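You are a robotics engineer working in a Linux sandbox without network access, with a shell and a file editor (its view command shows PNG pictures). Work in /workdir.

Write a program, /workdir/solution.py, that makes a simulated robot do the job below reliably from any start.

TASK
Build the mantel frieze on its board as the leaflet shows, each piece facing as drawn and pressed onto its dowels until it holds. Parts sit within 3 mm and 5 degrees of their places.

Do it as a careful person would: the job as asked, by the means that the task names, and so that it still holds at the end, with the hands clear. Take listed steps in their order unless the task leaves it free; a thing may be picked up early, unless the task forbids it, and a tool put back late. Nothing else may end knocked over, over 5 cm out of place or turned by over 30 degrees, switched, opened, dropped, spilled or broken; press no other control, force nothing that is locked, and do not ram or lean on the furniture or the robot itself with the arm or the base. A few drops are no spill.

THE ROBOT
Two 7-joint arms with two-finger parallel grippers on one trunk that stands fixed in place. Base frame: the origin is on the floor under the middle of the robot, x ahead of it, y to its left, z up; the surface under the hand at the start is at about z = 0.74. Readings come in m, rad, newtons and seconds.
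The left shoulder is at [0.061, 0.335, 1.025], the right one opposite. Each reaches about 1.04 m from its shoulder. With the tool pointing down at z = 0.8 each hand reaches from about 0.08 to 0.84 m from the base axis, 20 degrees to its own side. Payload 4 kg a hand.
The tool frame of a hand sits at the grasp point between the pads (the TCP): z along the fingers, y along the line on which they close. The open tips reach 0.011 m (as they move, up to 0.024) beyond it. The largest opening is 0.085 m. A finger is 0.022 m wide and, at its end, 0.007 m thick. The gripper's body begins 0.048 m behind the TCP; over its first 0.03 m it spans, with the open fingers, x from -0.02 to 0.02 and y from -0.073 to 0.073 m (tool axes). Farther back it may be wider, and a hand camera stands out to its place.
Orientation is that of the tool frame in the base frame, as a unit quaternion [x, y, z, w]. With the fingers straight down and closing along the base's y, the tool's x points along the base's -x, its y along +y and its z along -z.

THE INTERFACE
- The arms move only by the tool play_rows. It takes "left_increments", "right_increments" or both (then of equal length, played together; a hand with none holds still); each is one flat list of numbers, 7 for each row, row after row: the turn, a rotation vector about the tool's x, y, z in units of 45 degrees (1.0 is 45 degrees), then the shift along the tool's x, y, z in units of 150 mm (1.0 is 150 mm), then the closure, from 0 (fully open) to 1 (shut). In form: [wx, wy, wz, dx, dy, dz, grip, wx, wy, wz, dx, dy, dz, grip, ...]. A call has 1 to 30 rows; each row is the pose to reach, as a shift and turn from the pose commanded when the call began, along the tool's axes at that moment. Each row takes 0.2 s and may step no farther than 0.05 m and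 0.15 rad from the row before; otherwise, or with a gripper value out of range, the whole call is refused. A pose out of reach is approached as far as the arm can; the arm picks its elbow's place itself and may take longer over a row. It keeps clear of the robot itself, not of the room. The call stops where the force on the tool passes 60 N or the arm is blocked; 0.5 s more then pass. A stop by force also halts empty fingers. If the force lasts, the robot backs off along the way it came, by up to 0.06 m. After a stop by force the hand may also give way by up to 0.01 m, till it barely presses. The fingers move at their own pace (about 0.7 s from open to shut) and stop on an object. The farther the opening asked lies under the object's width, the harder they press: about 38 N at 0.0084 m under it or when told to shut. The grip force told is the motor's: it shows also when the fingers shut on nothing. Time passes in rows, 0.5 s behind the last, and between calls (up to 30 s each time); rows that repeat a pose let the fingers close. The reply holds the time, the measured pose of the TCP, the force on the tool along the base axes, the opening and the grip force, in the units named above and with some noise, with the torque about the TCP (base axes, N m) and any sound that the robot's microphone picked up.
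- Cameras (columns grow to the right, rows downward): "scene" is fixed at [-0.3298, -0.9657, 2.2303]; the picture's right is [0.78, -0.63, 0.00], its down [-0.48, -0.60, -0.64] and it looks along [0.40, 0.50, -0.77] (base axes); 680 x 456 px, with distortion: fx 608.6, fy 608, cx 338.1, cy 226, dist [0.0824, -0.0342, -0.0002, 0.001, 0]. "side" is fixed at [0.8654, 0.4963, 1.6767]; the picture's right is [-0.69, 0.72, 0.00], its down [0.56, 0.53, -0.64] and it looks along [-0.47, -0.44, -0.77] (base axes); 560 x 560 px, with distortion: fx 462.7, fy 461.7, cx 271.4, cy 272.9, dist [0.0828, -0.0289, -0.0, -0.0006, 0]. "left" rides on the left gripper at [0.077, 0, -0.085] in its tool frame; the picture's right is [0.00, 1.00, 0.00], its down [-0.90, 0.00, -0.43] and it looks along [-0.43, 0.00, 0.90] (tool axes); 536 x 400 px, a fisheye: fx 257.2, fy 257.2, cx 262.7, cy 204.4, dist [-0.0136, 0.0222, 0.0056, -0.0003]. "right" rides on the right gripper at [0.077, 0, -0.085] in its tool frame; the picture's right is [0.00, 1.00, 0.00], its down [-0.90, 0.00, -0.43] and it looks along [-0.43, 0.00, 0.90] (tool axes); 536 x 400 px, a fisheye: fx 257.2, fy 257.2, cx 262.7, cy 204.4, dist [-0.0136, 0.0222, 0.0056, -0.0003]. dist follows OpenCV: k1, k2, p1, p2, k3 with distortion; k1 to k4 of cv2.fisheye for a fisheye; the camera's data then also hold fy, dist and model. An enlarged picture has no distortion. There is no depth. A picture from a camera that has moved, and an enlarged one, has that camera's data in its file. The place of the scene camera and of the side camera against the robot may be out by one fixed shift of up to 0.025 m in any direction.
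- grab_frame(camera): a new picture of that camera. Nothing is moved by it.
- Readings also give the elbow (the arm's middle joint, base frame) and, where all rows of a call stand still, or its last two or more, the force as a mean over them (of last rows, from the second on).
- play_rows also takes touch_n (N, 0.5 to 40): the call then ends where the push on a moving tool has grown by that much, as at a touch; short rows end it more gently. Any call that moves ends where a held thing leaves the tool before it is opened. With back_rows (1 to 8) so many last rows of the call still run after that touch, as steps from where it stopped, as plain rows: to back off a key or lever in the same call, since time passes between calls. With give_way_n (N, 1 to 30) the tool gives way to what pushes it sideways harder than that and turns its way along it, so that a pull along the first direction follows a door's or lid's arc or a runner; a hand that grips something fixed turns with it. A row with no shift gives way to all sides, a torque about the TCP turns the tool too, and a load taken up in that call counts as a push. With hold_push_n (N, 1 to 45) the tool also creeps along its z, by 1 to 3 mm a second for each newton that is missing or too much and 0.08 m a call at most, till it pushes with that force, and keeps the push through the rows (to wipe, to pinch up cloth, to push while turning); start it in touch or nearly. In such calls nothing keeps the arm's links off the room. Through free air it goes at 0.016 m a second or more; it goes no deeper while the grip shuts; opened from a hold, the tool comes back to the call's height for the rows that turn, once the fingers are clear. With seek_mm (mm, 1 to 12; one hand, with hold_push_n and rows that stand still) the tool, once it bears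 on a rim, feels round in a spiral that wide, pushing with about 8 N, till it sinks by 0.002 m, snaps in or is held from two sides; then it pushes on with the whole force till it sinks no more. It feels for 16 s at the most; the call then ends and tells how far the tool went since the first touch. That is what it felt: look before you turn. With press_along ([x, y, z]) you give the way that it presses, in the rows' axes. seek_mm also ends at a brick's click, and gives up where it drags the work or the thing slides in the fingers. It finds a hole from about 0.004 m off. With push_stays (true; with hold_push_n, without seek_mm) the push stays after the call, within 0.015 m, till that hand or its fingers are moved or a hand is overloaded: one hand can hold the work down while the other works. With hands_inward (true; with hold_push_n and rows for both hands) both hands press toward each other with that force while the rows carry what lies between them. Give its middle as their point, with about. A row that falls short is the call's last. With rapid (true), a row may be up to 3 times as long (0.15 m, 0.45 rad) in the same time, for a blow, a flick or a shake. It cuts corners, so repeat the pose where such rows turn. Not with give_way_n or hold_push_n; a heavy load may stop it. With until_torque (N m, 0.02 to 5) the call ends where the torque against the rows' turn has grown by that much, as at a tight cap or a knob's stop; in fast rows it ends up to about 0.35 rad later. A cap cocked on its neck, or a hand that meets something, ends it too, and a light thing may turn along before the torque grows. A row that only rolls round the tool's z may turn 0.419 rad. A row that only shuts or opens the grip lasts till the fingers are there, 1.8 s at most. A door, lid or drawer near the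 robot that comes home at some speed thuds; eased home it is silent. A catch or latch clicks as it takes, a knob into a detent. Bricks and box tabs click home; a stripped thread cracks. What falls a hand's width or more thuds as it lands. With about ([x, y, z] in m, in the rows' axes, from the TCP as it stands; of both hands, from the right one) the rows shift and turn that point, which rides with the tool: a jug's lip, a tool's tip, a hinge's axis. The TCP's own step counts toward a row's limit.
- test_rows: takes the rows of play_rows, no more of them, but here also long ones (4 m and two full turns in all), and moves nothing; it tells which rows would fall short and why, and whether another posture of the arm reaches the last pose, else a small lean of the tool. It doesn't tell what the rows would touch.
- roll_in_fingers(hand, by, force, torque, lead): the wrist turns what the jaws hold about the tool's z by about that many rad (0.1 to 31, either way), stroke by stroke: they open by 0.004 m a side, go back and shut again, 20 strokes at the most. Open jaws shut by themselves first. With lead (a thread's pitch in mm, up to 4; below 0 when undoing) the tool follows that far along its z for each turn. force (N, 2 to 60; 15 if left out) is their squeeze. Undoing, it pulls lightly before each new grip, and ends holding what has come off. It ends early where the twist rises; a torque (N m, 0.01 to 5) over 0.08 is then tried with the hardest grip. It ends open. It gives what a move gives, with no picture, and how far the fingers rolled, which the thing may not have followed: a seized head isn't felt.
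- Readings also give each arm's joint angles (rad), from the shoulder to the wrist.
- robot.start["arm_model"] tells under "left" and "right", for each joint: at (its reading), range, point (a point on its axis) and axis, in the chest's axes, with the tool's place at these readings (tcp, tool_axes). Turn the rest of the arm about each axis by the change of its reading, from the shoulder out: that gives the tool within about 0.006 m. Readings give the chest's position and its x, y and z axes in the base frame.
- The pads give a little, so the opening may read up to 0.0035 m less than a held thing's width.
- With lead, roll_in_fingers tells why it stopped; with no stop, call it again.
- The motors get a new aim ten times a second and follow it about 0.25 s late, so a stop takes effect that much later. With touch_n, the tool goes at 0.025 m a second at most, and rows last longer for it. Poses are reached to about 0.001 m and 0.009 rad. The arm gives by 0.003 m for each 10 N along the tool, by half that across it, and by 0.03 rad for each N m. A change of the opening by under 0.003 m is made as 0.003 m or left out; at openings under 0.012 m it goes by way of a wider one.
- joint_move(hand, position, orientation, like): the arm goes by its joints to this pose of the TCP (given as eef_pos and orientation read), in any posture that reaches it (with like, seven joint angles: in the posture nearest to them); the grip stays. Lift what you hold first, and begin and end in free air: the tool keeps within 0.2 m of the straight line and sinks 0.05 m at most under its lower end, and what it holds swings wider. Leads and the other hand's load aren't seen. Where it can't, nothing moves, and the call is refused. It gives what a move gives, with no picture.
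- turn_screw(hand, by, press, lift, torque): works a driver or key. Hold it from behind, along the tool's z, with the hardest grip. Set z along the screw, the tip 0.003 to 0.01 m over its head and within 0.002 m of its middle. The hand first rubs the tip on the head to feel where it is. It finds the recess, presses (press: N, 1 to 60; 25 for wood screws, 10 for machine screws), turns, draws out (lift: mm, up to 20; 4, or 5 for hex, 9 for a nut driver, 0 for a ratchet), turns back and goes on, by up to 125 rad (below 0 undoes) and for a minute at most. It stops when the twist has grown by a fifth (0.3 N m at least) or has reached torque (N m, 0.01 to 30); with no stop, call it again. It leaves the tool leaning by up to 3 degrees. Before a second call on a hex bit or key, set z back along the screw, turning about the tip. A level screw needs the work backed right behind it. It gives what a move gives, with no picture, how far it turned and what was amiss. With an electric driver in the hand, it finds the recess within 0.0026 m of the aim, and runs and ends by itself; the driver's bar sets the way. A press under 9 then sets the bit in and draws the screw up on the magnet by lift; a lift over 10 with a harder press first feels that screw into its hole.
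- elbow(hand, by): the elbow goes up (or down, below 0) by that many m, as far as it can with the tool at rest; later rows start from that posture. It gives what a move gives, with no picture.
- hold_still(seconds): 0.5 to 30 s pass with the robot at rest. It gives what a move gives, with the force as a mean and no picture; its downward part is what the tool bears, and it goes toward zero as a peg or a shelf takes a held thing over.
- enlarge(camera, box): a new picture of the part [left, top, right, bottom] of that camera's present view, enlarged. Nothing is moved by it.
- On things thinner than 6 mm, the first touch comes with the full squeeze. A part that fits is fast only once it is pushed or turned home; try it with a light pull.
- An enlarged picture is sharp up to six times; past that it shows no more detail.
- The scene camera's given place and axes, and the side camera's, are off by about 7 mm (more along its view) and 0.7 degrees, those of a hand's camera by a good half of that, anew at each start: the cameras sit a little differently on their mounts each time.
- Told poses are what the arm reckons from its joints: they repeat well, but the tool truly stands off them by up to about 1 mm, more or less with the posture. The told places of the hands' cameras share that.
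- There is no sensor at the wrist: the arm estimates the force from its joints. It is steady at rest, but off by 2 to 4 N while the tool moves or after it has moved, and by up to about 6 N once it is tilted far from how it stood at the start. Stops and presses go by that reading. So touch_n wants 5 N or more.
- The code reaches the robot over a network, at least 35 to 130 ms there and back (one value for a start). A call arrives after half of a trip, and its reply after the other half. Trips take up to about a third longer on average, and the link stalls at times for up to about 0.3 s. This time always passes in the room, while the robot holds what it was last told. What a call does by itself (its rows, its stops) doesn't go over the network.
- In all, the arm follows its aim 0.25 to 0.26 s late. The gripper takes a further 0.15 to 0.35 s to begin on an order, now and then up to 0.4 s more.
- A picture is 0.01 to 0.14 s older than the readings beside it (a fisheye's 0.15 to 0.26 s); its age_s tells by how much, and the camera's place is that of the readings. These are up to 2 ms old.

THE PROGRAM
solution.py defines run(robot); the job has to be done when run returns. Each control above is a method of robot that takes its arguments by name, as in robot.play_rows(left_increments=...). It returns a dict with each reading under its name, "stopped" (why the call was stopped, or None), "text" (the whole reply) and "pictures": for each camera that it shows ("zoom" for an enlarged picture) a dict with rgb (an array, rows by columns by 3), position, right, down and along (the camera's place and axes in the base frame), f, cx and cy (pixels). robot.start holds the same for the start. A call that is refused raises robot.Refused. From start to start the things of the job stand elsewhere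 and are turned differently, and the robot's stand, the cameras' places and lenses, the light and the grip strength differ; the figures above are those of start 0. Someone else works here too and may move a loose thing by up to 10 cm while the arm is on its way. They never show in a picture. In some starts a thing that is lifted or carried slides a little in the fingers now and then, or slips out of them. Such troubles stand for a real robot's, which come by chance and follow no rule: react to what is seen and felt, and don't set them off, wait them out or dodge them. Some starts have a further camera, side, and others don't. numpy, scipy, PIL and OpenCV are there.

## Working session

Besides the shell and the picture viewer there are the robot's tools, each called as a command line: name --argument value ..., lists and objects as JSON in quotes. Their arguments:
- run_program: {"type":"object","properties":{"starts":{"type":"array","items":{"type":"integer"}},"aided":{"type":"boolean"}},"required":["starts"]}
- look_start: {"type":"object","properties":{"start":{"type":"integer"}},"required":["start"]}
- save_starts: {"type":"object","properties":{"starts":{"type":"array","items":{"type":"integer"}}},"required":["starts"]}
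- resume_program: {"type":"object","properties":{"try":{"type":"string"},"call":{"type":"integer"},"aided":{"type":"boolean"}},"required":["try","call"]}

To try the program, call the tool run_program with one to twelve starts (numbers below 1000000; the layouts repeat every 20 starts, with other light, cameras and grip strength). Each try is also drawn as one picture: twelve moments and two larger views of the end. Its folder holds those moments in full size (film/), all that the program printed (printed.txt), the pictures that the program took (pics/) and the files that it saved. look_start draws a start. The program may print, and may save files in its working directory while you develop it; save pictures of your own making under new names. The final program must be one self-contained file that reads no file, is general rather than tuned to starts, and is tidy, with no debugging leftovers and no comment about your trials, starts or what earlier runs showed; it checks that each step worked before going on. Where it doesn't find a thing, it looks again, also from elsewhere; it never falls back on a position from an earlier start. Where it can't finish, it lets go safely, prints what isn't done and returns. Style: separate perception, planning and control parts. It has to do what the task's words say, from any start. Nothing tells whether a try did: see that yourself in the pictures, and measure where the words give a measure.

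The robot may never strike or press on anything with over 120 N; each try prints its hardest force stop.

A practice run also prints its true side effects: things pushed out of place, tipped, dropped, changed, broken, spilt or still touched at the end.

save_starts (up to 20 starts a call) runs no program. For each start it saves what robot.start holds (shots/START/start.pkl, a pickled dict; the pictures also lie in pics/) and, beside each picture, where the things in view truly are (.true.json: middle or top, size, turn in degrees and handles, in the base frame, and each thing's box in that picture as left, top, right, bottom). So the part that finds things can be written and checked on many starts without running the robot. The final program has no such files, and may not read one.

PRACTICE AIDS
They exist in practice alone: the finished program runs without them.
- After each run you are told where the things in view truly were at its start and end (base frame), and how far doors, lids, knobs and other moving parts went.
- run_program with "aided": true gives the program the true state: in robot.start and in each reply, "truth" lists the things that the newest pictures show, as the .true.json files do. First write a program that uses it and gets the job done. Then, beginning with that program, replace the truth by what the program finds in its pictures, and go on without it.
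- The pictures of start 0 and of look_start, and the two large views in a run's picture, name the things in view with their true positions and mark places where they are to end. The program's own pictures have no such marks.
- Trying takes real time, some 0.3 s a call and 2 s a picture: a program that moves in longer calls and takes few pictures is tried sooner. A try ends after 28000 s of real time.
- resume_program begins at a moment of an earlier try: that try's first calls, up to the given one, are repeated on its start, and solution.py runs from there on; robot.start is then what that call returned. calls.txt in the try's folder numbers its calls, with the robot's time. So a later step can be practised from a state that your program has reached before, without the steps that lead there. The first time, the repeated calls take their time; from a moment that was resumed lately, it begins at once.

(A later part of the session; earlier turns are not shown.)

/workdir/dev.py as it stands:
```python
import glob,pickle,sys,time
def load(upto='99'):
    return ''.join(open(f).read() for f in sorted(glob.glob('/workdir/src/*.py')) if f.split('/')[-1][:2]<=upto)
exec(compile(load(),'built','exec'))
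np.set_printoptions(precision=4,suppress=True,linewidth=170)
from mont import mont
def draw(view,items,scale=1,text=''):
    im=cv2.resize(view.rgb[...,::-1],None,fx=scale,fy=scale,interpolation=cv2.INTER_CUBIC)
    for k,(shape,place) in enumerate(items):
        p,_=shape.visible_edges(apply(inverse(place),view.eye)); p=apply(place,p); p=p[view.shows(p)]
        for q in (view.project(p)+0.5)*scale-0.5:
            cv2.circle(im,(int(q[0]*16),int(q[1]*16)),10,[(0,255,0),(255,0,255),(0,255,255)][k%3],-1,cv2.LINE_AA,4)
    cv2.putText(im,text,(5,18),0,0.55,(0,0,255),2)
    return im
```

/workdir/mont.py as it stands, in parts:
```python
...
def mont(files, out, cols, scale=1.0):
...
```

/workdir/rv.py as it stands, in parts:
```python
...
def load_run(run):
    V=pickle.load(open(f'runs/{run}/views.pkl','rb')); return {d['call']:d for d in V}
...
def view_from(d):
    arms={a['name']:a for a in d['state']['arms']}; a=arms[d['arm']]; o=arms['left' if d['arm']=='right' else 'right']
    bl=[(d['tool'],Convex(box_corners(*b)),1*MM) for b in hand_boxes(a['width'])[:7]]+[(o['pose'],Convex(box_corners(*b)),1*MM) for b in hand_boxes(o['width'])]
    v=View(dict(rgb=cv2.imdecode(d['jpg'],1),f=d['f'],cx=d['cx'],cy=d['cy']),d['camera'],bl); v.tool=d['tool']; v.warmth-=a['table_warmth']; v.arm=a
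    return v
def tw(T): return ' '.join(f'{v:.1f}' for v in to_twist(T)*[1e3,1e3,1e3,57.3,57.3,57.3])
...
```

View /workdir/runs/021_start13/film.png

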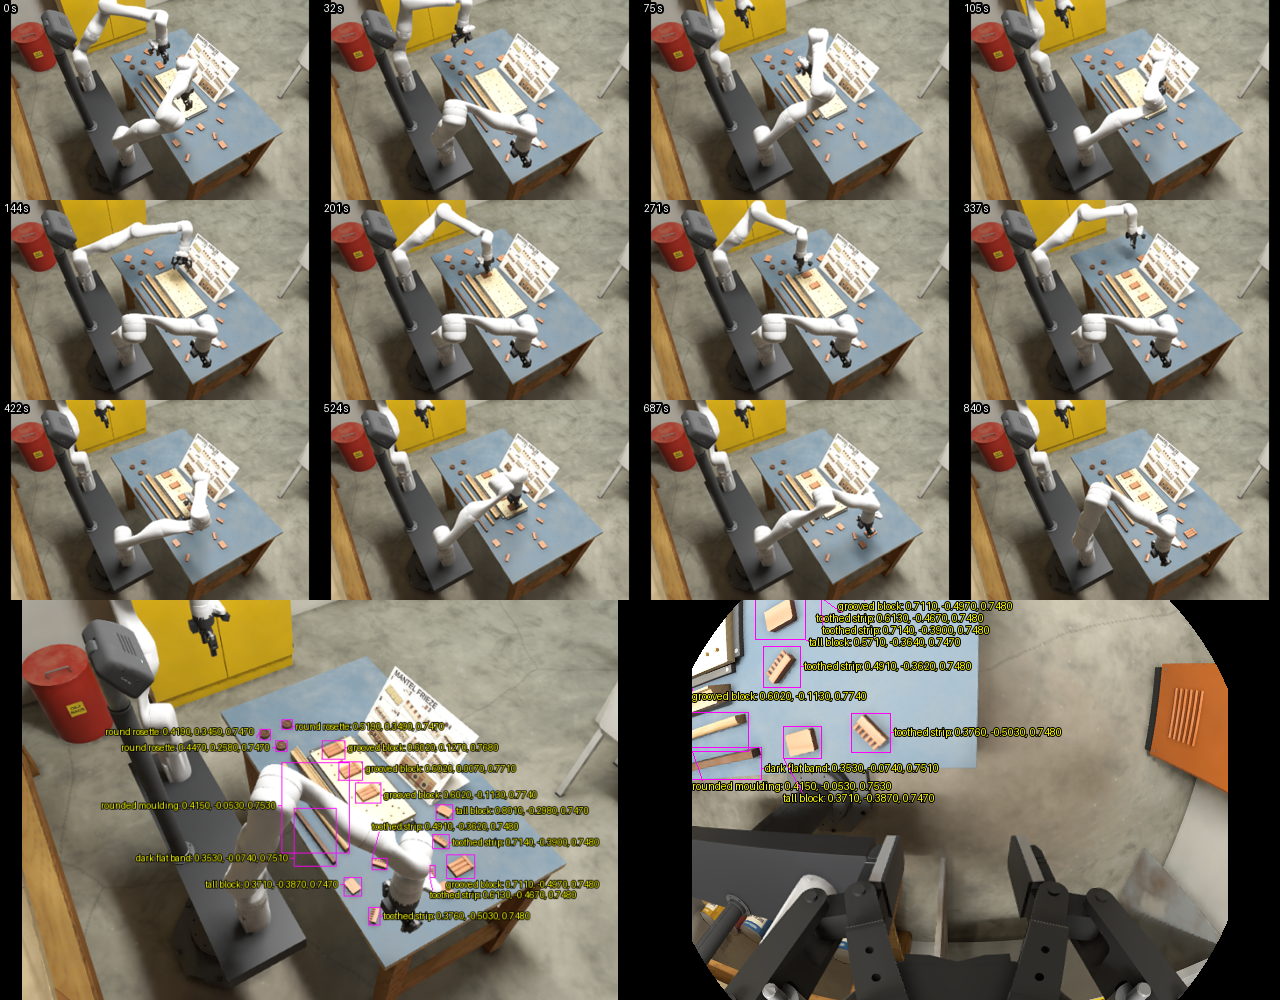

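```bash
cd /workdir; cat src/70_job.py
```

```text
# ======================================================================================
# Control, part 2: moving about, and looking
# ======================================================================================

class Scout:
    """Moves the hands through free air, and uses their cameras to learn the scene."""

    SURVEY = ((0.39, 0.47, 0, -10), (0.39, 0.13, 0, -10),       # the camera's x and y; yaw, pitch
              (0.70, 0.13, 180, -18), (0.70, 0.47, 180, -18))
    SURVEY_HEIGHT = 1.16
    WIDE = box_corners((-0.75, -1.0, 1), (0.75, 0.55, 1))        # in the camera's frame
    CALIBRATION = ((170, 0, 0.11), (80, -15, 0.13), (0, 0, 0.13), (0, -25, 0.03), (0, 22, 0.05))    # yaw, pitch, y
    EASY_POSTURE = (-0.8, 0.4, 0.0, 1.9, 0.0, 1.1, 0.0)

    def __init__(self, body, scene, planner):
        self.body, self.scene, self.planner = body, scene, planner

    def go(self, arm, goal, tolerance=5 * MM):
        arrived = self.body.play(arm, self.planner.route(arm, goal) + [goal] * 2)
        miss = to_twist(inverse(goal) @ arm.pose)
        if not arrived or max(np.linalg.norm(miss[:3]), 0.1 * np.linalg.norm(miss[3:])) > tolerance:
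            self.planner.failures.append((arm, goal))
            raise Setback(f"the {arm.name} hand did not get to its pose")

    def park(self, arm):
        if np.linalg.norm(arm.aim[:3, 3] - arm.home[:3, 3]) > 0.03:
            self.go(arm, arm.home, 0.03)

    def make_ready(self, arm):
        """Clear the other arm out of the way, and unwind this one if its shoulder has flipped."""
        if not self.body.other(arm).load:
            self.park(self.body.other(arm))
        if not arm.load and (np.abs(arm.joints[[0, 2]]).max() > 2.2 or arm.joints[1] < -0.3):
            self.park(arm)
            self.body.change_posture(arm, self.EASY_POSTURE)

    def take_viewpoint(self, arms, target, distance, sight=-EZ, **wishes):
        """Bring the camera of the arm that suits best to look at the target; returns that arm."""
        choices = [(*self.planner.viewpoint(arm, target, distance, sight, **wishes), arm) for arm in arms]
        _, tool, arm = min(choices, key=lambda choice: choice[0])
        if tool is None:
            raise Setback("there is no pose to look from")
        self.make_ready(arm)
        self.go(arm, tool, 0.02)
        return arm

    def look_at(self, target, distance, field, sight=-EZ, **wishes):
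        """A picture of the field, which is a set of points round the target."""
        return self.body.look(self.take_viewpoint(self.body.arms, target, distance, sight, **wishes), field)

    def survey(self, nudge):
        """Wide pictures of the whole table, as {arm: views}."""
        views = {arm: [] for arm in self.body.arms}
        for arm in self.body.arms:
            self.make_ready(arm)
            for x, y, yaw, pitch in self.SURVEY:
                tool = hand_pose((0, 0, 0), yaw * DEG, pitch * DEG)
                tool[:3, 3] = np.add((x, y * arm.side, self.SURVEY_HEIGHT), nudge) - (tool @ arm.mount)[:3, 3]
                self.go(arm, arm.reach.pulled_in(tool), 0.03)
                views[arm].append(self.body.look_ahead(arm, self.WIDE, 4 * MM))
            change = table_warmth(views[arm])
            arm.table_warmth += change
            for view in views[arm]:
                view.warmth -= change
        return views

    def calibrate(self, arm):
        """Find how the camera truly sits on the hand, from pictures of the board's dowels."""
        views, fits = [], []
        for yaw, pitch, y in self.CALIBRATION:
            board = self.scene.board
            target = board[:3, 3] + EY * y * arm.side
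            attitude = hand_pose((0, 0, 0), yaw * DEG * arm.side, pitch * DEG)
            self.take_viewpoint([arm], target, 0.21, attitude[:3, :3] @ CLEAR_SIGHT, attitude=attitude)
            view = self.body.look(arm, target + box_corners((-0.1, -0.1, 0), (0.1, 0.1, 0)))
            ways = [board] if fits else [board, board @ turn(EZ, np.pi)]
            fit = max((fit_board(view, way, [0.006, 0.006, 0.005, 0.01, 0.01, 0.02], (24, 12, 5, 3)) for way in ways),
                      key=lambda fit: fit.matches[0].weights.sum())
            if len(fit.matches[0].points) >= 12:
                views.append(view)
                fits.append(fit)
                self.scene.board = fit.pose
        if len(fits) < 4:
            raise Setback("the board's dowels did not show")
        mount, board, scatter = solve_mount(views, fits, arm.mount, self.scene.board)
        if scatter > 2:
            raise Setback("the pictures of the board did not agree")
        arm.mount, arm.board = mount, board

    def take_bearings(self, nudge):
        scene, survey = self.scene, self.survey(nudge)
        views = [view for arm_views in survey.values() for view in arm_views]
        overview = Overview(views, scene.table_height)
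        scene.board = overview.board()
        if scene.board is None:
            raise Setback("the board was not found")
        scene.stand = overview.stand(scene.board)
        for arm in self.body.arms[::-1]:
            self.calibrate(arm)
            for view in survey[arm]:
                view.camera = view.tool @ arm.mount
        middle = np.mean([arm.board[:3, 3] for arm in self.body.arms], 0)
        scene.board = shift(*middle) @ turn(EZ, heading(arm.board))
        scene.table_height = middle[2] - BOARD_THICKNESS * MM
        overview = Overview(views, scene.table_height)
        scene.table_outline, scene.stand = overview.table_outline(), overview.stand(scene.board)
        refresh(scene, views, scene.table_outline.min(0), scene.table_outline.max(0))

    def survey_again(self, nudge):
        views = [view for arm_views in self.survey(nudge).values() for view in arm_views]
        outline = self.scene.table_outline
        refresh(self.scene, views, outline.min(0), outline.max(0), [piece for piece in self.scene.loose if not piece.askew])

    def whole_view(self, piece):
        corners = apply(piece.pose, box_corners(piece.kind.low - 0.025, piece.kind.high + 0.025))
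        wishes = {"wide": piece.pose[:3, 1]} if piece.kind.is_long else {}
        return self.look_at(piece.middle, 0.3 if piece.kind.is_long else 0.2, corners, **wishes), corners

    def outer_end(self, piece):
        """The end of a strip that the arms can best look at, and the level direction it faces."""
        outward = unit(piece.pose[:3, 1] * (1, 1, 0))
        ends = [(piece.middle + side * piece.kind.high[1] * outward, side * outward) for side in (1, -1)]
        return min(ends, key=lambda end: min(self.planner.viewpoint(arm, end[0], 0.19, -EZ - 1.1 * end[1])[0]
                                             for arm in self.body.arms))

    def inspect(self, piece):
        """Identify a piece on the table anew from close by; returns what is found in its stead."""
        view, corners = self.whole_view(piece)
        found = refresh(self.scene, [view], corners.min(0)[:2] - 0.03, corners.max(0)[:2] + 0.03, [piece])
        found = [new for new in found if new.kind.hull.distance(apply(inverse(new.pose), piece.middle)) < 0.01]
        for new in found:
            if new.kind.is_long:
                end, outward = self.outer_end(new)
                end_view = self.look_at(end, 0.19, end + box_corners((-0.035,) * 3, (0.035,) * 3), -EZ - 1.1 * outward)
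                read_profile(new, end_view, [view], self.scene.table_height)
            new.inspected = True
        return found

    def seek(self, lost):
        """Look from three sides for a piece that has been moved, or has fallen, near where it was."""
        scene, kind = self.scene, lost.kind
        point, outward, radius = lost.middle, EY, 0.15
        sights = [(0, 0.35, -1), (0.35, 0, -1), (0, -0.35, -1)]
        if kind.is_long:
            (point, outward), radius = self.outer_end(lost), 0.11
            sights = [-EZ - ahead * outward + aside * np.cross(EZ, outward)
                      for ahead, aside in ((0.3, 0.35), (0.8, 0), (0.3, -0.35))]
        point = np.r_[point[:2], scene.table_height]
        field = point + box_corners((-radius, -radius, 0), (radius, radius, 0))
        views = [self.look_at(point, 2 * radius, field, sight) for sight in sights]
        scene.forget([lost])
        piece = search(scene, views, kind, point, radius, outward)
        if piece and piece.askew and kind.is_long:
            views.append(self.whole_view(piece)[0])
            piece.pose = fit_freely(scene, views, piece, 4 * MM, point).pose

    def find(self, kind, near):
        """A loose piece of this kind that has just been seen from close by, or None."""
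        scene = self.scene
        further = iter([lambda: self.survey_again((0.03, 0, -0.02))]
                       + [lambda y=y: self.seek(Piece(kind, scene.board @ shift(x, y)))
                          for x, y in (((0.04, 0), (-0.06, 0), (-0.16, 0)) if kind.is_long else ((0, 0.17), (0, 0), (0, -0.17)))]
                       + [lambda: self.survey_again((-0.03, 0.04, -0.04))])
        for _ in range(30):
            candidates = ([piece for piece in scene.loose if piece.kind is kind]
                          or [piece for piece in scene.loose if piece.kind.is_long == kind.is_long
                              and scene.surplus(piece.kind) > 0 and not piece.inspected])
            if not candidates:
                look_further = next(further, None)
                if look_further is None:
                    break
                look_further()
                continue
            piece = min(candidates, key=lambda piece: np.linalg.norm(piece.middle - near) - piece.askew)
            found = [piece] if piece.askew else self.inspect(piece)
            for new in found:
                if new.kind is kind:
                    return new
            if not found and not kind.is_long:
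                self.seek(piece)
        return None


# ======================================================================================
# Control, part 3: handling one piece
# ======================================================================================

class Handler:
    """Picks a piece up, sets it down or onto its dowels, and presses it home."""

    CLOSE = box_corners((-0.7, -0.65, 1), (0.7, 0.65, 1))        # in the camera's frame
    HOVER = 35 * MM
    OVER_DOWELS = (DOWEL_HEIGHT + 2.5) * MM
    SEATED = 3.5 * MM           # a piece that has dropped onto its dowels stands lower than this
    PRESS_FORCE = 42.0
    PULL_FORCE = 9.0

    def __init__(self, body, scene, planner, scout):
        self.body, self.scene, self.planner, self.scout = body, scene, planner, scout

    def over(self, tool):
        """The pose that the fingers come down from: above, and square to the line they close on."""
        return shift(*self.HOVER * unit(EZ - tool[2, 1] * tool[:3, 1])) @ tool

    def approach(self, arm, tool, width):
        self.scout.make_ready(arm)
        arm.opening = min(width + FINGER_SLACK, MAX_OPENING)
        self.scout.go(arm, self.over(tool))

    def grasp(self, arm, piece, tool, width):
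        self.body.glide(arm, self.over(tool), rest=0)
        self.body.glide(arm, tool, step=0.005, touch_n=9)
        if np.linalg.norm(arm.pose[:3, 3] - tool[:3, 3]) > 3 * MM:
            self.planner.failures.append((arm, tool))
            raise Setback(f"the fingers met something on their way to the {piece.kind.name}")
        self.body.set_fingers(arm, 0.0)
        if not -3.5 * MM < arm.width - width < 2 * MM:
            self.planner.failures.append((arm, tool))
            raise Setback(f"the fingers did not close on the {piece.kind.name} as they should")
        arm.load, arm.hold, arm.load_width = piece, inverse(piece.pose) @ tool, width

    def check_load(self, arm):
        arm.load.pose = arm.pose @ inverse(arm.hold)
        if arm.width < arm.load_width - 4.5 * MM:
            raise Setback(f"the {arm.load.kind.name} slipped in the fingers")

    def pick(self, piece, move):
        arm, grip = move.arm, inverse(piece.pose) @ move.start @ move.hold
        self.approach(arm, piece.pose @ grip, move.width)
        if not track(self.scene, self.body.look_ahead(arm, self.CLOSE), piece):
            raise Setback(f"the {piece.kind.name} is not where it was")
        piece.pose = piece.pose @ grip @ inverse(move.hold)
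        self.grasp(arm, piece, piece.pose @ move.hold, move.width)
        piece.askew = False
        self.body.glide(arm, shift(z=self.HOVER) @ arm.aim, step=0.012, rest=0)
        self.check_load(arm)

    def ease_off(self, arm):
        """Take back the part of a downward move that only loaded the arm."""
        overtravel = arm.pose[2, 3] - arm.aim[2, 3]
        if overtravel > 1.5 * MM:
            self.body.glide(arm, shift(z=overtravel - 0.5 * MM) @ arm.aim, rest=0)

    def release(self, arm):
        """Open the fingers a little, and draw them up off the piece."""
        arm.load = None
        self.body.set_fingers(arm, arm.width + FINGER_SLACK)
        self.body.glide(arm, self.over(arm.aim), step=0.012, rest=0)

    def sight_load(self, arm, at_board, observer=None, search=False):
        """Measure the load's pose, and the board's beside it."""
        scene, piece = self.scene, arm.load
        self.check_load(arm)
        views = [self.body.look_ahead(arm, self.CLOSE)]
        tool = views[0].tool
        if at_board:
            scene.set_board(board_in_view(scene, views[0], arm.board, piece.middle))
        if observer:
            end = piece.middle + piece.pose[:3, 1] * 0.19 * np.sign(piece.pose[1, 1] * observer.side)
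            view = self.body.look(observer, end + box_corners((-0.06, -0.06, -0.05), (0.06, 0.06, 0.03)))
            view.camera = scene.board @ inverse(board_in_view(scene, view, observer.board, end)) @ view.camera
            views.append(view)
        fit = locate_held(scene, views, piece, tool, search)
        if fit.support < FOUND and not search:
            fit = locate_held(scene, views, piece, tool, True)
        if fit.support < FOUND:
            raise Setback(f"the {piece.kind.name} does not lie in the fingers as it should")
        piece.pose, arm.hold = fit.pose, inverse(fit.pose) @ tool

    def carry(self, arm, goal):
        self.scout.go(arm, goal @ arm.hold)
        self.check_load(arm)

    def shift_load(self, arm, goal, **options):
        """A short move that takes the load from its measured pose to the goal."""
        self.body.glide(arm, goal @ inverse(arm.load.pose) @ arm.aim, step=0.008, **options)
        self.check_load(arm)

    def set_down(self, arm, goal):
        piece = arm.load
        self.carry(arm, shift(z=self.HOVER) @ goal)
        self.sight_load(arm, False, search=True)
        self.shift_load(arm, shift(z=self.HOVER) @ goal, rest=0)
        self.shift_load(arm, shift(z=-1 * MM) @ goal, touch_n=8)
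        if piece.middle[2] - apply(goal, piece.kind.middle)[2] > 5 * MM:
            raise Setback(f"something is in the way under the {piece.kind.name}")
        piece.pose = shift(*(piece.middle - apply(goal, piece.kind.middle))[:2]) @ goal
        self.release(arm)

    def empty(self, arm):
        """Get rid of whatever is between the fingers: a load is left on a free part of the table."""
        piece = arm.load
        if piece:
            self.body.set_fingers(arm, 0.0)
            piece.pose = arm.pose @ inverse(arm.hold)
            if arm.width > 6 * MM:
                self.scout.make_ready(arm)
                goal = self.planner.resting_place(arm)
                if goal is not None:
                    self.scout.go(arm, shift(z=self.HOVER) @ goal @ arm.hold, 0.01)
                self.body.glide(arm, shift(z=-self.HOVER - 0.015) @ arm.aim, step=0.005, touch_n=7)
                piece.pose = arm.pose @ inverse(arm.hold)
            arm.load = None
        if arm.opening == 0 and arm.width > 3 * MM:
            self.release(arm)

    def hole_offsets(self, piece, place):
        """How far the piece's holes stand from where they would be at that place, in its axes."""
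        holes = np.c_[piece.kind.holes * MM, np.zeros(len(piece.kind.holes))]
        return apply(inverse(place) @ piece.pose, holes) - holes

    def insert(self, move):
        """Bring the load over its dowels by eye, and slide it onto them."""
        scene, arm, piece = self.scene, move.arm, move.arm.load
        kind, place = piece.kind, inverse(scene.board) @ move.goal
        aside = shift(x=2.5 * MM * kind.away)

        def over(height, offset=np.eye(4)):
            return scene.board @ shift(z=height) @ offset @ place

        beside = [other.kind.high[2] for other in scene.placed if abs(other.slot[0, 3] - place[0, 3]) < 0.045]
        clear = max(beside, default=DOWEL_HEIGHT * MM) + 0.014
        self.carry(arm, over(clear, aside))
        observer = self.body.other(arm) if kind.is_long else None
        if observer:
            end = apply(over(0.02), (0, 0.2 * observer.side * np.sign(move.goal[1, 1]), 0))
            self.scout.take_viewpoint([observer], end, 0.19, (0.3 * -kind.away, -0.6 * observer.side, -1))
        self.sight_load(arm, True, observer, search=True)
        self.shift_load(arm, over(clear, aside), rest=0)
        self.body.sounds = ""
        for _ in range(4):
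            if self.planner.clearance(arm, over(0)[None])[0] < -0.5 * MM:
                raise Setback(f"the {kind.name} has slid too far in the fingers")
            self.shift_load(arm, over(self.OVER_DOWELS, aside), touch_n=10)
            self.sight_load(arm, True, observer)
            for _ in range(3):
                self.shift_load(arm, over(self.OVER_DOWELS))
                if not kind.is_long:
                    break
                self.sight_load(arm, True, observer)
                if np.abs(self.hole_offsets(piece, over(0))[:, :2]).max() < 0.6 * MM:
                    break
            self.shift_load(arm, over(-3 * MM), touch_n=16, pressing=True)
            self.sight_load(arm, True, observer)
            offsets = np.abs(self.hole_offsets(piece, over(0))).max(0)
            self.ease_off(arm)
            if "snap" in self.body.sounds or (offsets[2] < self.SEATED and offsets[:2].max() < 2 * MM):
                break
        else:
            raise Setback(f"the {kind.name} does not go onto its dowels")
        piece.slot, piece.pose, piece.move = move.slot, scene.board @ move.slot, move
        self.release(arm)

    def push(self, arm, tool):
        """Bear down at this pose with growing force, until the piece snaps home."""
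        body = self.body
        body.glide(arm, shift(z=4 * MM) @ tool)
        tare = arm.force
        lean_on = np.array([0, 0, -3.0 * MM])
        while body.glide(arm, shift(*lean_on) @ tool, step=0.004, pressing=True) and "snap" not in body.sounds:
            force = arm.force - tare
            if force[2] > self.PRESS_FORCE or lean_on[2] < -0.04:
                break
            lean_on += np.r_[force[:2] * 0.15 * MM, -np.clip((self.PRESS_FORCE + 3 - force[2]) * 0.4, 2, 5) * MM]
        body.glide(arm, shift(z=0.012) @ tool, step=0.01, rest=1)

    def pull_lightly(self, piece):
        """Try whether a piece holds that was not heard to snap home; if not, it stays in the hand."""
        move, arm = piece.move, piece.move.arm
        tool = move.goal @ move.hold
        self.approach(arm, tool, move.width)
        piece.pose = move.goal
        self.grasp(arm, piece, tool, move.width)
        piece.slot = None
        if self.body.glide(arm, shift(z=0.012) @ arm.aim, step=0.004, touch_n=self.PULL_FORCE):
            raise Setback(f"the {piece.kind.name} does not hold")
        piece.slot, piece.pose = move.slot, self.scene.board @ move.slot
        self.body.glide(arm, tool)
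        self.release(arm)

    def press(self, piece):
        """Press a piece that sits on its dowels: in the middle, and if need be toward its ends."""
        reach = 0.8 * np.abs(piece.kind.holes).max(0) * MM
        for offset in (0 * reach, reach, -reach):
            choice = None if "snap" in self.body.sounds else self.planner.press_pose(piece, offset, piece.move.arm)
            if choice:
                arm, tool = choice
                self.scout.make_ready(arm)
                if arm.opening > 0:
                    self.body.glide(arm, self.planner.clear_above(arm), rest=0)
                    self.body.set_fingers(arm, 0.0)
                self.scout.go(arm, shift(z=0.008) @ tool)
                self.push(arm, tool)
        if "snap" not in self.body.sounds:
            self.pull_lightly(piece)
        piece.holds = True


# ======================================================================================
# The job
# ======================================================================================

class Job:
    PATIENCE = 8        # setbacks in a row
    MOST_STEPS = 160

    def __init__(self, robot):
        self.body, self.scene = Body(robot), Scene()
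        self.planner = Planner(self.scene, self.body.arms)
        self.scout = Scout(self.body, self.scene, self.planner)
        self.handler = Handler(self.body, self.scene, self.planner, self.scout)
        self.focus = np.array([0.5, 0.0, 0.75])     # where a piece was last taken or left
        self.piece = None                           # the piece in work
        self.setbacks = 0

    def missing(self):
        """The kinds of the pieces that do not yet hold on the board, in the leaflet's order."""
        return [kind for kind in LEAFLET_ORDER
                for _ in range(len(kind.slots) - sum(piece.holds for piece in self.scene.pieces if piece.kind is kind))]

    def move_one(self, kind):
        """Bring a piece of this kind onto its dowels, or one stage nearer to them."""
        self.piece = piece = self.scout.find(kind, self.focus)
        if piece is None:
            raise GiveUp(f"no {kind.name} is to be found")
        self.focus = piece.middle
        move = self.planner.next_move(piece)
        if move is None:
            raise Setback(f"there is no way to bring the {kind.name} to its place")
        self.handler.pick(piece, move)
        if move.slot is None:
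            self.handler.set_down(move.arm, move.goal)
            self.focus = piece.middle
        else:
            self.handler.insert(move)

    def recover(self):
        """After a setback: empty the hands, and look for the piece that was in work."""
        for arm in self.body.arms:
            self.handler.empty(arm)
        if self.piece and self.piece.slot is None:
            self.focus = self.piece.middle
            self.scout.seek(self.piece)
        self.piece = None

    def step(self):
        unpressed = [piece for piece in self.scene.placed if not piece.holds]
        if self.scene.table_outline is None:
            self.scout.take_bearings(np.array([0.02, 0.02, -0.01]) * (self.setbacks % 4))
        elif unpressed:
            self.piece = unpressed[0]
            self.handler.press(self.piece)
        else:
            self.move_one(self.missing()[0])
        self.piece = None

    def build(self):
        for _ in range(self.MOST_STEPS):
            if not self.missing():
                return
            try:
                if self.setbacks:
                    self.recover()
                self.step()
                self.setbacks = 0
            except Setback as setback:
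                self.setbacks += 1
                if self.setbacks == self.PATIENCE:
                    raise GiveUp(str(setback))
        raise GiveUp("too many steps have failed")

    def clear_hands(self):
        for arm in sorted(self.body.arms, key=lambda arm: arm.load is None):
            for _ in range(3):
                try:
                    self.handler.empty(arm)
                    self.scout.park(arm)
                    break
                except Setback as setback:
                    print(f"While clearing the hands: {setback}.")


def run(robot):
    job = Job(robot)
    try:
        job.build()
        print("The frieze is built, and every piece holds.")
    except GiveUp as reason:
        print(f"Not finished: {reason}. Still to be fitted: {', '.join(kind.name for kind in job.missing())}.")
    job.clear_hands()
```

```bash
cd /workdir; sed -n 180,215p runs/021_start13/calls.txt | cut -c1-200; ls runs/021_start13/pics | head -100 | tr '\n' ' '; cat mont.py; cat rv.py
```

```text
180 395.9 s play_rows
181 400.5 s play_rows
182 401.9 s play_rows
183 401.9 s enlarge
184 403.1 s play_rows
185 404.9 s play_rows
186 405.0 s enlarge
187 406.3 s play_rows
188 407.9 s play_rows
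189 407.9 s enlarge
190 408.9 s play_rows
191 410.1 s play_rows
192 410.1 s enlarge
193 411.5 s play_rows
194 412.8 s play_rows
195 412.9 s enlarge
196 414.3 s play_rows
197 414.3 s enlarge
198 415.7 s play_rows
199 416.9 s play_rows
200 417.0 s enlarge
201 418.4 s play_rows
202 418.4 s enlarge
203 419.8 s play_rows
204 421.1 s play_rows
205 421.1 s enlarge
206 422.1 s play_rows
207 426.8 s play_rows
208 431.3 s play_rows
209 435.7 s play_rows
210 438.2 s play_rows
211 439.3 s play_rows
212 440.5 s play_rows
213 443.3 s play_rows
214 443.4 s enlarge
215 446.4 s play_rows
000_left.json 000_left.png 000_right.json 000_right.png 000_scene.json 000_scene.png 000_side.json 000_side.png 009_zoom.json 009_zoom.png 014_zoom.json 014_zoom.png 018_zoom.json 018_zoom.png 021_zoom.json 021_zoom.png 026_zoom.json 026_zoom.png 032_zoom.json 032_zoom.png 036_zoom.json 036_zoom.png 038_zoom.json 038_zoom.png 041_zoom.json 041_zoom.png 045_zoom.json 045_zoom.png 048_zoom.json 048_zoom.png 050_zoom.json 050_zoom.png 053_zoom.json 053_zoom.png 059_zoom.json 059_zoom.png 063_zoom.json 063_zoom.png 065_zoom.json 065_zoom.png 068_zoom.json 068_zoom.png 070_zoom.json 070_zoom.png 073_zoom.json 073_zoom.png 075_zoom.json 075_zoom.png 082_zoom.json 082_zoom.png 086_zoom.json 086_zoom.png 089_zoom.json 089_zoom.png 106_zoom.json 106_zoom.png 110_zoom.json 110_zoom.png 118_zoom.json 118_zoom.png 121_zoom.json 121_zoom.png 124_zoom.json 124_zoom.png 142_zoom.json 142_zoom.png 146_zoom.json 146_zoom.png 155_zoom.json 155_zoom.png 158_zoom.json 158_zoom.png 161_zoom.json 161_zoom.png 164_zoom.json 164_zoom.png 167_zoom.json 167_zoom.png 184_zoom.json 184_zoom.png 188_zoom.json 188_zoom.png 196_zoom.json 196_zoom.png 202_zoom.json 202_zoom.png 207_zoom.json 207_zoom.png 216_zoom.json 216_zoom.png 219_zoom.json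 219_zoom.png 222_zoom.json 222_zoom.png 225_zoom.json 225_zoom.png 228_zoom.json 228_zoom.png 230_zoom.json 230_zoom.png import sys, cv2, numpy as np
def mont(files, out, cols, scale=1.0):
    ims=[cv2.imread(f) if isinstance(f,str) else f for f in files]
    ims=[cv2.resize(i,None,fx=scale,fy=scale,interpolation=cv2.INTER_CUBIC if scale>1 else cv2.INTER_AREA) for i in ims if i is not None]
    h=max(i.shape[0] for i in ims); w=max(i.shape[1] for i in ims)
    rows=(len(ims)+cols-1)//cols
    M=np.zeros((rows*h,cols*w,3),np.uint8)
    for k,i in enumerate(ims):
        M[(k//cols)*h:(k//cols)*h+i.shape[0],(k%cols)*w:(k%cols)*w+i.shape[1]]=i
    cv2.imwrite(out,M)
if __name__=='__main__':
    mont(sys.argv[4:],sys.argv[1],int(sys.argv[2]),float(sys.argv[3]))
from dev import *
def load_run(run):
    V=pickle.load(open(f'runs/{run}/views.pkl','rb')); return {d['call']:d for d in V}
def scene_from(st):
    sc=Scene(); sc.table_height,sc.table_outline,sc.board,sc.stand=st['scene']
    for k,T,score,slot,holds,insp,*rest in st['pieces']:
        p=Piece(LEAFLET_ORDER[k],T,score); p.slot=None if slot is None else p.kind.slots[slot]; p.holds=holds; p.askew=bool(rest and rest[0]); sc.pieces.append(p)
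    return sc
def view_from(d):
    arms={a['name']:a for a in d['state']['arms']}; a=arms[d['arm']]; o=arms['left' if d['arm']=='right' else 'right']
    bl=[(d['tool'],Convex(box_corners(*b)),1*MM) for b in hand_boxes(a['width'])[:7]]+[(o['pose'],Convex(box_corners(*b)),1*MM) for b in hand_boxes(o['width'])]
    v=View(dict(rgb=cv2.imdecode(d['jpg'],1),f=d['f'],cx=d['cx'],cy=d['cy']),d['camera'],bl); v.tool=d['tool']; v.warmth-=a['table_warmth']; v.arm=a
    return v
def tw(T): return ' '.join(f'{v:.1f}' for v in to_twist(T)*[1e3,1e3,1e3,57.3,57.3,57.3])
if __name__=='__main__':
    R=load_run(sys.argv[1]); ims=[]
    for c in eval(sys.argv[2]):
        d=R[c]; v=view_from(d); sc=scene_from(d['state'])
        ims.append(draw(v,[(p.kind.shape,p.pose) for p in sc.pieces] if len(sys.argv)>3 else [],text=str(c)))
    mont(ims,'v/a.png',min(3,len(ims)),1 if len(ims)<7 else 0.8)
```

```bash
cd /workdir; cat src/60_control.py src/39z_track.py src/32_board.py
```

```text
# ======================================================================================
# Control, part 1: the arms, through the robot's calls
# ======================================================================================

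class Setback(Exception):
    """A step did not work out; the job goes on from a fresh look."""


class GiveUp(Exception):
    """The job cannot be finished."""


class Arm:
    """One arm: its readings, the pose it was last told to take, its camera and its load."""

    def __init__(self, name, start):
        self.name = name
        self.side = 1 if name == "left" else -1
        self.read(start)
        self.aim = self.pose
        self.opening = MAX_OPENING
        self.load, self.hold = None, None       # the piece in the fingers; the tool's pose in its frame
        self.load_width = 0.0
        self.lens = start["pictures"][name]
        self.told_mount = inverse(self.pose) @ told_camera_pose(self.lens)
        self.mount = self.told_mount
        self.table_warmth = 0.0
        self.board = None                       # the board's pose as this arm reckons it
        self.reach = Reach(start["arm_model"][name], start)
        self.home = hand_pose((0.35, 0.62 * self.side, 1.0), np.pi)

    def read(self, reply):
        rotation = Rotation.from_quat(reply[self.name + "_orientation"]).as_matrix()
        self.pose = pose(rotation, reply[self.name + "_eef_pos"])
        self.force = np.array(reply.get(self.name + "_mean force", reply[self.name + "_force"]))
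        self.width = reply[self.name + "_gripper_width"]
        self.joints = np.array(reply[self.name + "_joint angles"])

    def rows(self, poses):
        back, closure = inverse(self.aim), float(np.clip(1 - self.opening / MAX_OPENING, 0, 1))
        twists = [to_twist(back @ p) for p in poses]
        return [float(v) for t in twists for v in (*t[3:] / (np.pi / 4), *t[:3] / 0.15, closure)]

    def lens_box(self, points):
        """The part of the fisheye picture that holds these points."""
        x, y, z = apply(inverse(self.pose @ self.mount), points).T
        radius = np.hypot(x, y) + 1e-9
        angle = np.arctan2(radius, z)
        bent = angle * np.polyval([*self.lens["dist"][::-1], 1], angle ** 2) * self.lens["f"] / radius
        pixels = np.c_[x * bent + self.lens["cx"], y * bent + self.lens["cy"]]
        size = np.array(self.lens["rgb"].shape[1::-1])
        low = np.clip(pixels.min(0), 0, size - 40)
        return [int(v) for v in (*low, *np.clip(pixels.max(0), low + 39, size - 1))]

    def blockers(self, tool, margin, count=None):
        return [(tool, Convex(box_corners(*box)), margin) for box in hand_boxes(self.width)[:count]]


class Body:
    """Both arms.  A path is a list of tool poses in the base frame, one for each row."""

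    def __init__(self, robot):
        self.robot = robot
        self.arms = [Arm(name, robot.start) for name in ("left", "right")]
        self.sounds = ""

    def other(self, arm):
        return self.arms[1 - self.arms.index(arm)]

    def _call(self, control, **arguments):
        try:
            reply = getattr(self.robot, control)(**arguments)
        except self.robot.Refused as refusal:
            raise Setback(f"the robot refused a call: {refusal}")
        self.sounds += str(reply.get("heard", ""))
        return reply

    def _move(self, arm, goal, pressing, control, **arguments):
        """One call that moves the arm toward the goal; False if the robot stopped it early."""
        reply = self._call(control, **arguments)
        for each in self.arms:
            each.read(reply)
        miss = to_twist(inverse(goal) @ arm.pose)
        share = 0 if pressing else 0.4 if np.linalg.norm(miss[:3]) < 1.5 * MM else 0.8
        arm.aim = arm.pose if reply["stopped"] else goal @ from_twist(share * miss)     # readings scatter round the aim
        if arm.load and "left the tool" in str(reply["stopped"]):
            raise Setback(f"the {arm.load.kind.name} slipped out of the fingers")
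        return not reply["stopped"]

    def play(self, arm, path, pressing=False, **options):
        """Play the path; False if the robot stopped it early."""
        while path:
            path = straight(arm.aim, path[0], 0.048, turn_step=0.145) + path[1:]
            part, path = path[:20], path[20:]
            if not self._move(arm, part[-1], pressing, "play_rows", **{arm.name + "_increments": arm.rows(part)}, **options):
                return False
        return True

    def change_posture(self, arm, joints):
        """Keep the hand's pose, with the joints as near to these angles as can be."""
        self._move(arm, arm.aim, False, "joint_move", hand=arm.name, position=arm.aim[:3, 3].tolist(),
                   orientation=Rotation.from_matrix(arm.aim[:3, :3]).as_quat().tolist(), like=list(joints))

    def glide(self, arm, goal, step=0.02, rest=2, **options):
        return self.play(arm, straight(arm.aim, goal, step) + [goal] * rest, **options)

    def set_fingers(self, arm, opening):
        arm.opening = min(opening, MAX_OPENING)
        self.play(arm, [arm.aim], pressing=True)

    def look(self, arm, points, margin=1.0 * MM):
        """An enlarged picture round these points; the view also tells where the tool was."""
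        picture = self._call("enlarge", camera=arm.name, box=arm.lens_box(points))["pictures"]["zoom"]
        tool, other = told_camera_pose(picture) @ inverse(arm.told_mount), self.other(arm)
        tool[:3, 3] = arm.pose[:3, 3]       # the picture has the finer attitude, the arm the truer position
        view = View(picture, tool @ arm.mount, arm.blockers(tool, margin, 7) + other.blockers(other.pose, margin))
        view.tool = tool
        view.warmth -= arm.table_warmth
        return view

    def look_ahead(self, arm, field, margin=1.0 * MM):
        """A picture of a field that is given in the camera's own frame."""
        return self.look(arm, apply(arm.pose @ arm.mount, field), margin)


# ======================================================================================
# Perception, part 6: keeping the scene up to date
# ======================================================================================

def refresh(scene, views, low, high, doubted=()):
    """Drop the loose pieces that are gone from this part of the table, add and return new ones."""
    wood = WoodMap(views, scene, low, high)
    scene.forget(doubted)
    for piece in scene.loose:
        seen, share, _ = wood.compare(piece)
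        if seen > 0.25 and share < 0.6:
            scene.forget([piece])
    for piece in scene.loose:
        wood.explain(piece)
    found = wood.pieces()
    scene.pieces += found
    return found


def search(scene, views, kind, point, radius, outward):
    """Look in these views for a piece of this kind that the scene lacks; add and return it."""
    if not kind.is_long:
        found = refresh(scene, views, point[:2] - radius, point[:2] + radius)
        doubtful = [piece for piece in found if piece.kind is not kind or not lies_clear(scene, piece)]
        if len(doubtful) < len(found):
            return None
        scene.forget(doubtful)
    piece = find_fallen(scene, views, kind, point, outward)
    if piece:
        settled = kind.settled(piece.pose, scene.table_height)
        piece.askew = np.abs(apply(settled, kind.hull.corners) - apply(piece.pose, kind.hull.corners)).max() > 2 * MM
        piece.pose = piece.pose if piece.askew else settled
        scene.pieces.append(piece)
    if not kind.is_long:
        refresh(scene, views, point[:2] - radius, point[:2] + radius)
    return piece


def lies_clear(scene, piece):
    body = Boxes([(np.eye(4), piece.kind.boxes)])
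    return body.gaps(piece.pose[None], scene.obstacles(without=piece), 0.01)[0] > 0.008


def track(scene, view, piece):
    """Refine the pose of a loose piece from close by; False if it is no longer there."""
    if piece.askew:
        fit, is_wood = fit_freely(scene, [view], piece, 1.5 * MM, piece.middle), True
    else:
        fit = fit_on_table([view], piece.kind, piece.pose, scene.blockers(scene.near(piece, 0.08)), 3 * MM)
        wood = WoodMap([view], scene, piece.middle[:2] - 0.1, piece.middle[:2] + 0.1)
        is_wood = wood.compare(Piece(piece.kind, fit.pose))[1] > 0.85
    if fit.support < FOUND or not is_wood:
        return False
    piece.pose = fit.pose
    return True


def board_in_view(scene, view, guess, focus, without=None):
    """The board's pose as this view has it, from its dowels, its edges and the pieces on it."""
    about = [piece for piece in scene.pieces if view.shows(piece.outline_points(), -40, ()).any()]
    fixed = [piece for piece in about if piece.slot is not None and piece is not without]

    def match(place, reach):
        for piece in fixed:
            piece.pose = place @ piece.slot
        blockers = scene.blockers(about, 1.0 * MM)
        found = [DowelMatches(view, place, 0.35 * reach, blockers),
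                 EdgeMatches(view, BOARD_OUTLINE, place, reach, blockers)]
        for piece in fixed:
            others = scene.blockers([other for other in about if other is not piece])
            found.append(EdgeMatches(view, piece.kind.shape, piece.pose, reach, others, 250))
            found[-1].points = apply(piece.slot, found[-1].points)
        return found

    fit = Fit(match, guess, [1.2 * MM, 1.2 * MM, 0.4 * MM, 0.0015, 0.0015, 0.003], (7, 4, 3), shift(*focus))
    scene.set_board(scene.board)
    return fit.pose


def locate_held(scene, views, piece, tool, search):
    """Fit a piece between the fingers; with search, also where it may have slid to."""
    blockers = scene.blockers(scene.near(piece, 0.08))
    slides = [np.eye(4)]
    if search:
        slides += [shift(x * MM, 0, z * MM) for x, z in ((0, 4), (0, 8), (0, 12), (0, -4), (4, 0), (-4, 0),
                                                         (4, 4), (-4, 4), (8, 0), (-8, 0))]
        slides += [shift(z=0.012) @ turn(EY, angle * DEG * (0.15 if piece.kind.is_long else 1)) @ shift(z=-0.012)
                   for angle in (8, -8, 16, -16)]
    spread = [3 * MM, 0.8 * MM, 3 * MM, 0.015, 0.02 if piece.kind.is_long else 0.06, 0.015]
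    fits = [fit_shape(views, piece.kind.shape, tool @ slide @ inverse(tool) @ piece.pose, spread,
                      (10, 6, 4, 3), tool, blockers, 500) for slide in slides]
    return max(fits, key=lambda fit: fit.support + 0.03 * (fit is fits[0]))
class DowelMatches:
    """Where the board's dowels show in one picture, found by matching a drawing of each."""

    GRID = 0.3          # mm a pixel, in a patch of the picture laid onto the board's face
    SHADES = np.array([-0.6, 0.39, 0.17, -0.27])    # side, chamfer, top, shade round the foot

    def __init__(self, view, board, reach, blockers=()):
        self.view = view
        eye = apply(inverse(board), view.eye) / MM
        grey = view.rgb.astype(np.float32).mean(2)
        points, targets, weights = [], [], []
        self.count = 0
        for x, y, radius in DOWELS:
            outline = np.vstack([ring(circle(radius + 1.5, 6) + (x, y), 2, z) for z in (0, DOWEL_HEIGHT)])
            if not view.shows(apply(board, outline), 8, blockers).all():
                continue
            self.count += 1
            offset, score = self._locate(grey, board, np.array([x, y]), radius, eye, reach)
            if score > 0.55:
                foot = np.array([x, y, 0]) * MM
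                points.append(foot)
                targets.append(view.project(apply(board, foot + np.r_[offset, 0] * MM)))
                weights.append(min(1.0, (score - 0.5) / 0.3))
        self.points = np.repeat(np.reshape(points, (-1, 3)), 2, 0)
        self.normals = np.tile(np.eye(2), (len(points), 1))
        self.targets = np.ravel(targets)
        self.weights = np.repeat(weights, 2) * 30.0     # a dowel is worth many edge points

    linearise = EdgeMatches.linearise

    @staticmethod
    def _layers(grid, eye, radius):
        """Cover of a dowel's side, chamfer and top, and its shade, as seen against the board."""
        def discs(levels, radii):
            growth = eye[2] / (eye[2] - np.asarray(levels))
            middles = -eye[:2] * (growth[:, None] - 1)
            gaps = np.hypot(grid[..., :1] - middles[:, 0], grid[..., 1:] - middles[:, 1])
            return (gaps - radii * growth).min(-1)

        shoulder, tip = DOWEL_HEIGHT - 0.63 * radius, 0.52 * radius
        chamfer = discs(np.linspace(shoulder, DOWEL_HEIGHT, 4), np.linspace(radius, tip, 4))
        whole = np.minimum(discs(np.linspace(0, shoulder, 6), radius), chamfer)
        covers = [0.5 - 0.5 * np.tanh(gap / 0.45) for gap in (whole, chamfer, discs([DOWEL_HEIGHT], tip))]
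        shade = np.exp(-np.maximum(discs([0], radius), 0) / 1.5) * (1 - covers[0])
        return np.stack(covers + [shade], -1)

    def _locate(self, grey, board, place, radius, eye, reach):
        eye = eye - np.r_[place, 0]
        tip = -eye[:2] * DOWEL_HEIGHT / (eye[2] - DOWEL_HEIGHT)
        half = np.ceil((np.abs(tip) / 2 + radius + 1.5) / self.GRID).astype(int)
        extra = int(reach / self.GRID) + 1

        def grid(border):
            axes = [np.arange(-n - border, n + border + 1) * self.GRID for n in half]
            return np.stack(np.meshgrid(*axes), -1) + tip / 2

        def patch(points):
            flat = np.concatenate([points + place, np.zeros_like(points[..., :1])], -1) * MM
            return self.view.sample(self.view.project(apply(board, flat)), grey)

        inner = grid(0)
        layers = self._layers(inner, eye, radius)
        drawing = (layers @ self.SHADES).astype(np.float32)
        scores = cv2.matchTemplate(patch(grid(extra)), drawing, cv2.TM_CCOEFF_NORMED)
        offset = (np.array(cv2.minMaxLoc(scores)[3]) - extra) * self.GRID
        basis = np.c_[layers.reshape(-1, 4), np.ones(drawing.size), inner.reshape(-1, 2)]
        for _ in range(3):
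            seen = patch(inner + offset).ravel()
            shades = np.linalg.lstsq(basis, seen, rcond=None)[0]
            slopes = np.stack(np.gradient(layers @ shades[:4], self.GRID)[::-1], -1).reshape(-1, 2)
            step = np.linalg.lstsq(np.c_[basis, slopes], seen, rcond=None)[0][-2:]
            offset = offset - np.clip(step, -0.4, 0.4)
        flat = seen - basis[:, 4:] @ shades[4:]
        return offset, np.corrcoef(flat, drawing.ravel())[0, 1]
```

```bash
cd /workdir; python3 - <<'E'
from rv import *
R=load_run('021_start13'); print(sorted(R))
ims=[]
for c in [186,189,192,195,205,231]:
    d=R[c]; v=view_from(d); ims.append(draw(v,[],text=str(c))); print(c,tw(d['tool']), [ (a['force'],a['aim'][2,3]) for a in d['state']['arms'] if a['name']==d['arm']])
mont(ims,'v/a.png',3,0.9)
E
```

```text
[6, 10, 13, 15, 19, 23, 26, 28, 30, 33, 35, 37, 39, 44, 47, 49, 51, 53, 55, 57, 63, 66, 69, 84, 87, 94, 97, 100, 116, 119, 127, 130, 133, 136, 139, 154, 158, 165, 171, 175, 183, 186, 189, 192, 195, 197, 200, 202, 205, 214, 216, 220, 222, 225, 231, 234, 237, 244, 246, 248, 250, 252, 258, 261, 264, 271, 273, 275, 277, 279, 285, 288, 291, 298, 300, 302, 304, 306, 312, 315, 318, 325, 327, 329, 331, 333, 339, 342, 345, 352, 354, 356, 358, 360, 366, 369, 372, 379, 381, 383, 385, 387, 393, 396, 399]
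186 608.4 -231.1 791.8 -0.4 179.8 0.5 [(array([-0.01, -0.18,  0.47]), np.float64(0.7918062336348929))]
189 608.7 -230.1 785.6 -0.1 180.0 -0.1 [(array([-5.06, -1.73, 13.66]), np.float64(0.7779311072180418))]
192 607.7 -230.2 787.6 -0.1 179.9 -1.0 [(array([ 1.62,  2.85, -8.01]), np.float64(0.7881233462305025))]
195 608.5 -231.6 792.3 0.3 179.8 0.4 [(array([-0.9, -1.1, -1.6]), np.float64(0.7923))]
205 608.1 -232.2 792.3 0.5 179.9 4.5 [(array([-0.5, -2. , -0.7]), np.float64(0.7923))]
231 600.3 -229.6 811.3 -179.9 0.2 -0.5 [(array([ 0.38,  0.79, -0.48]), np.float64(0.8116924602493273))]
```

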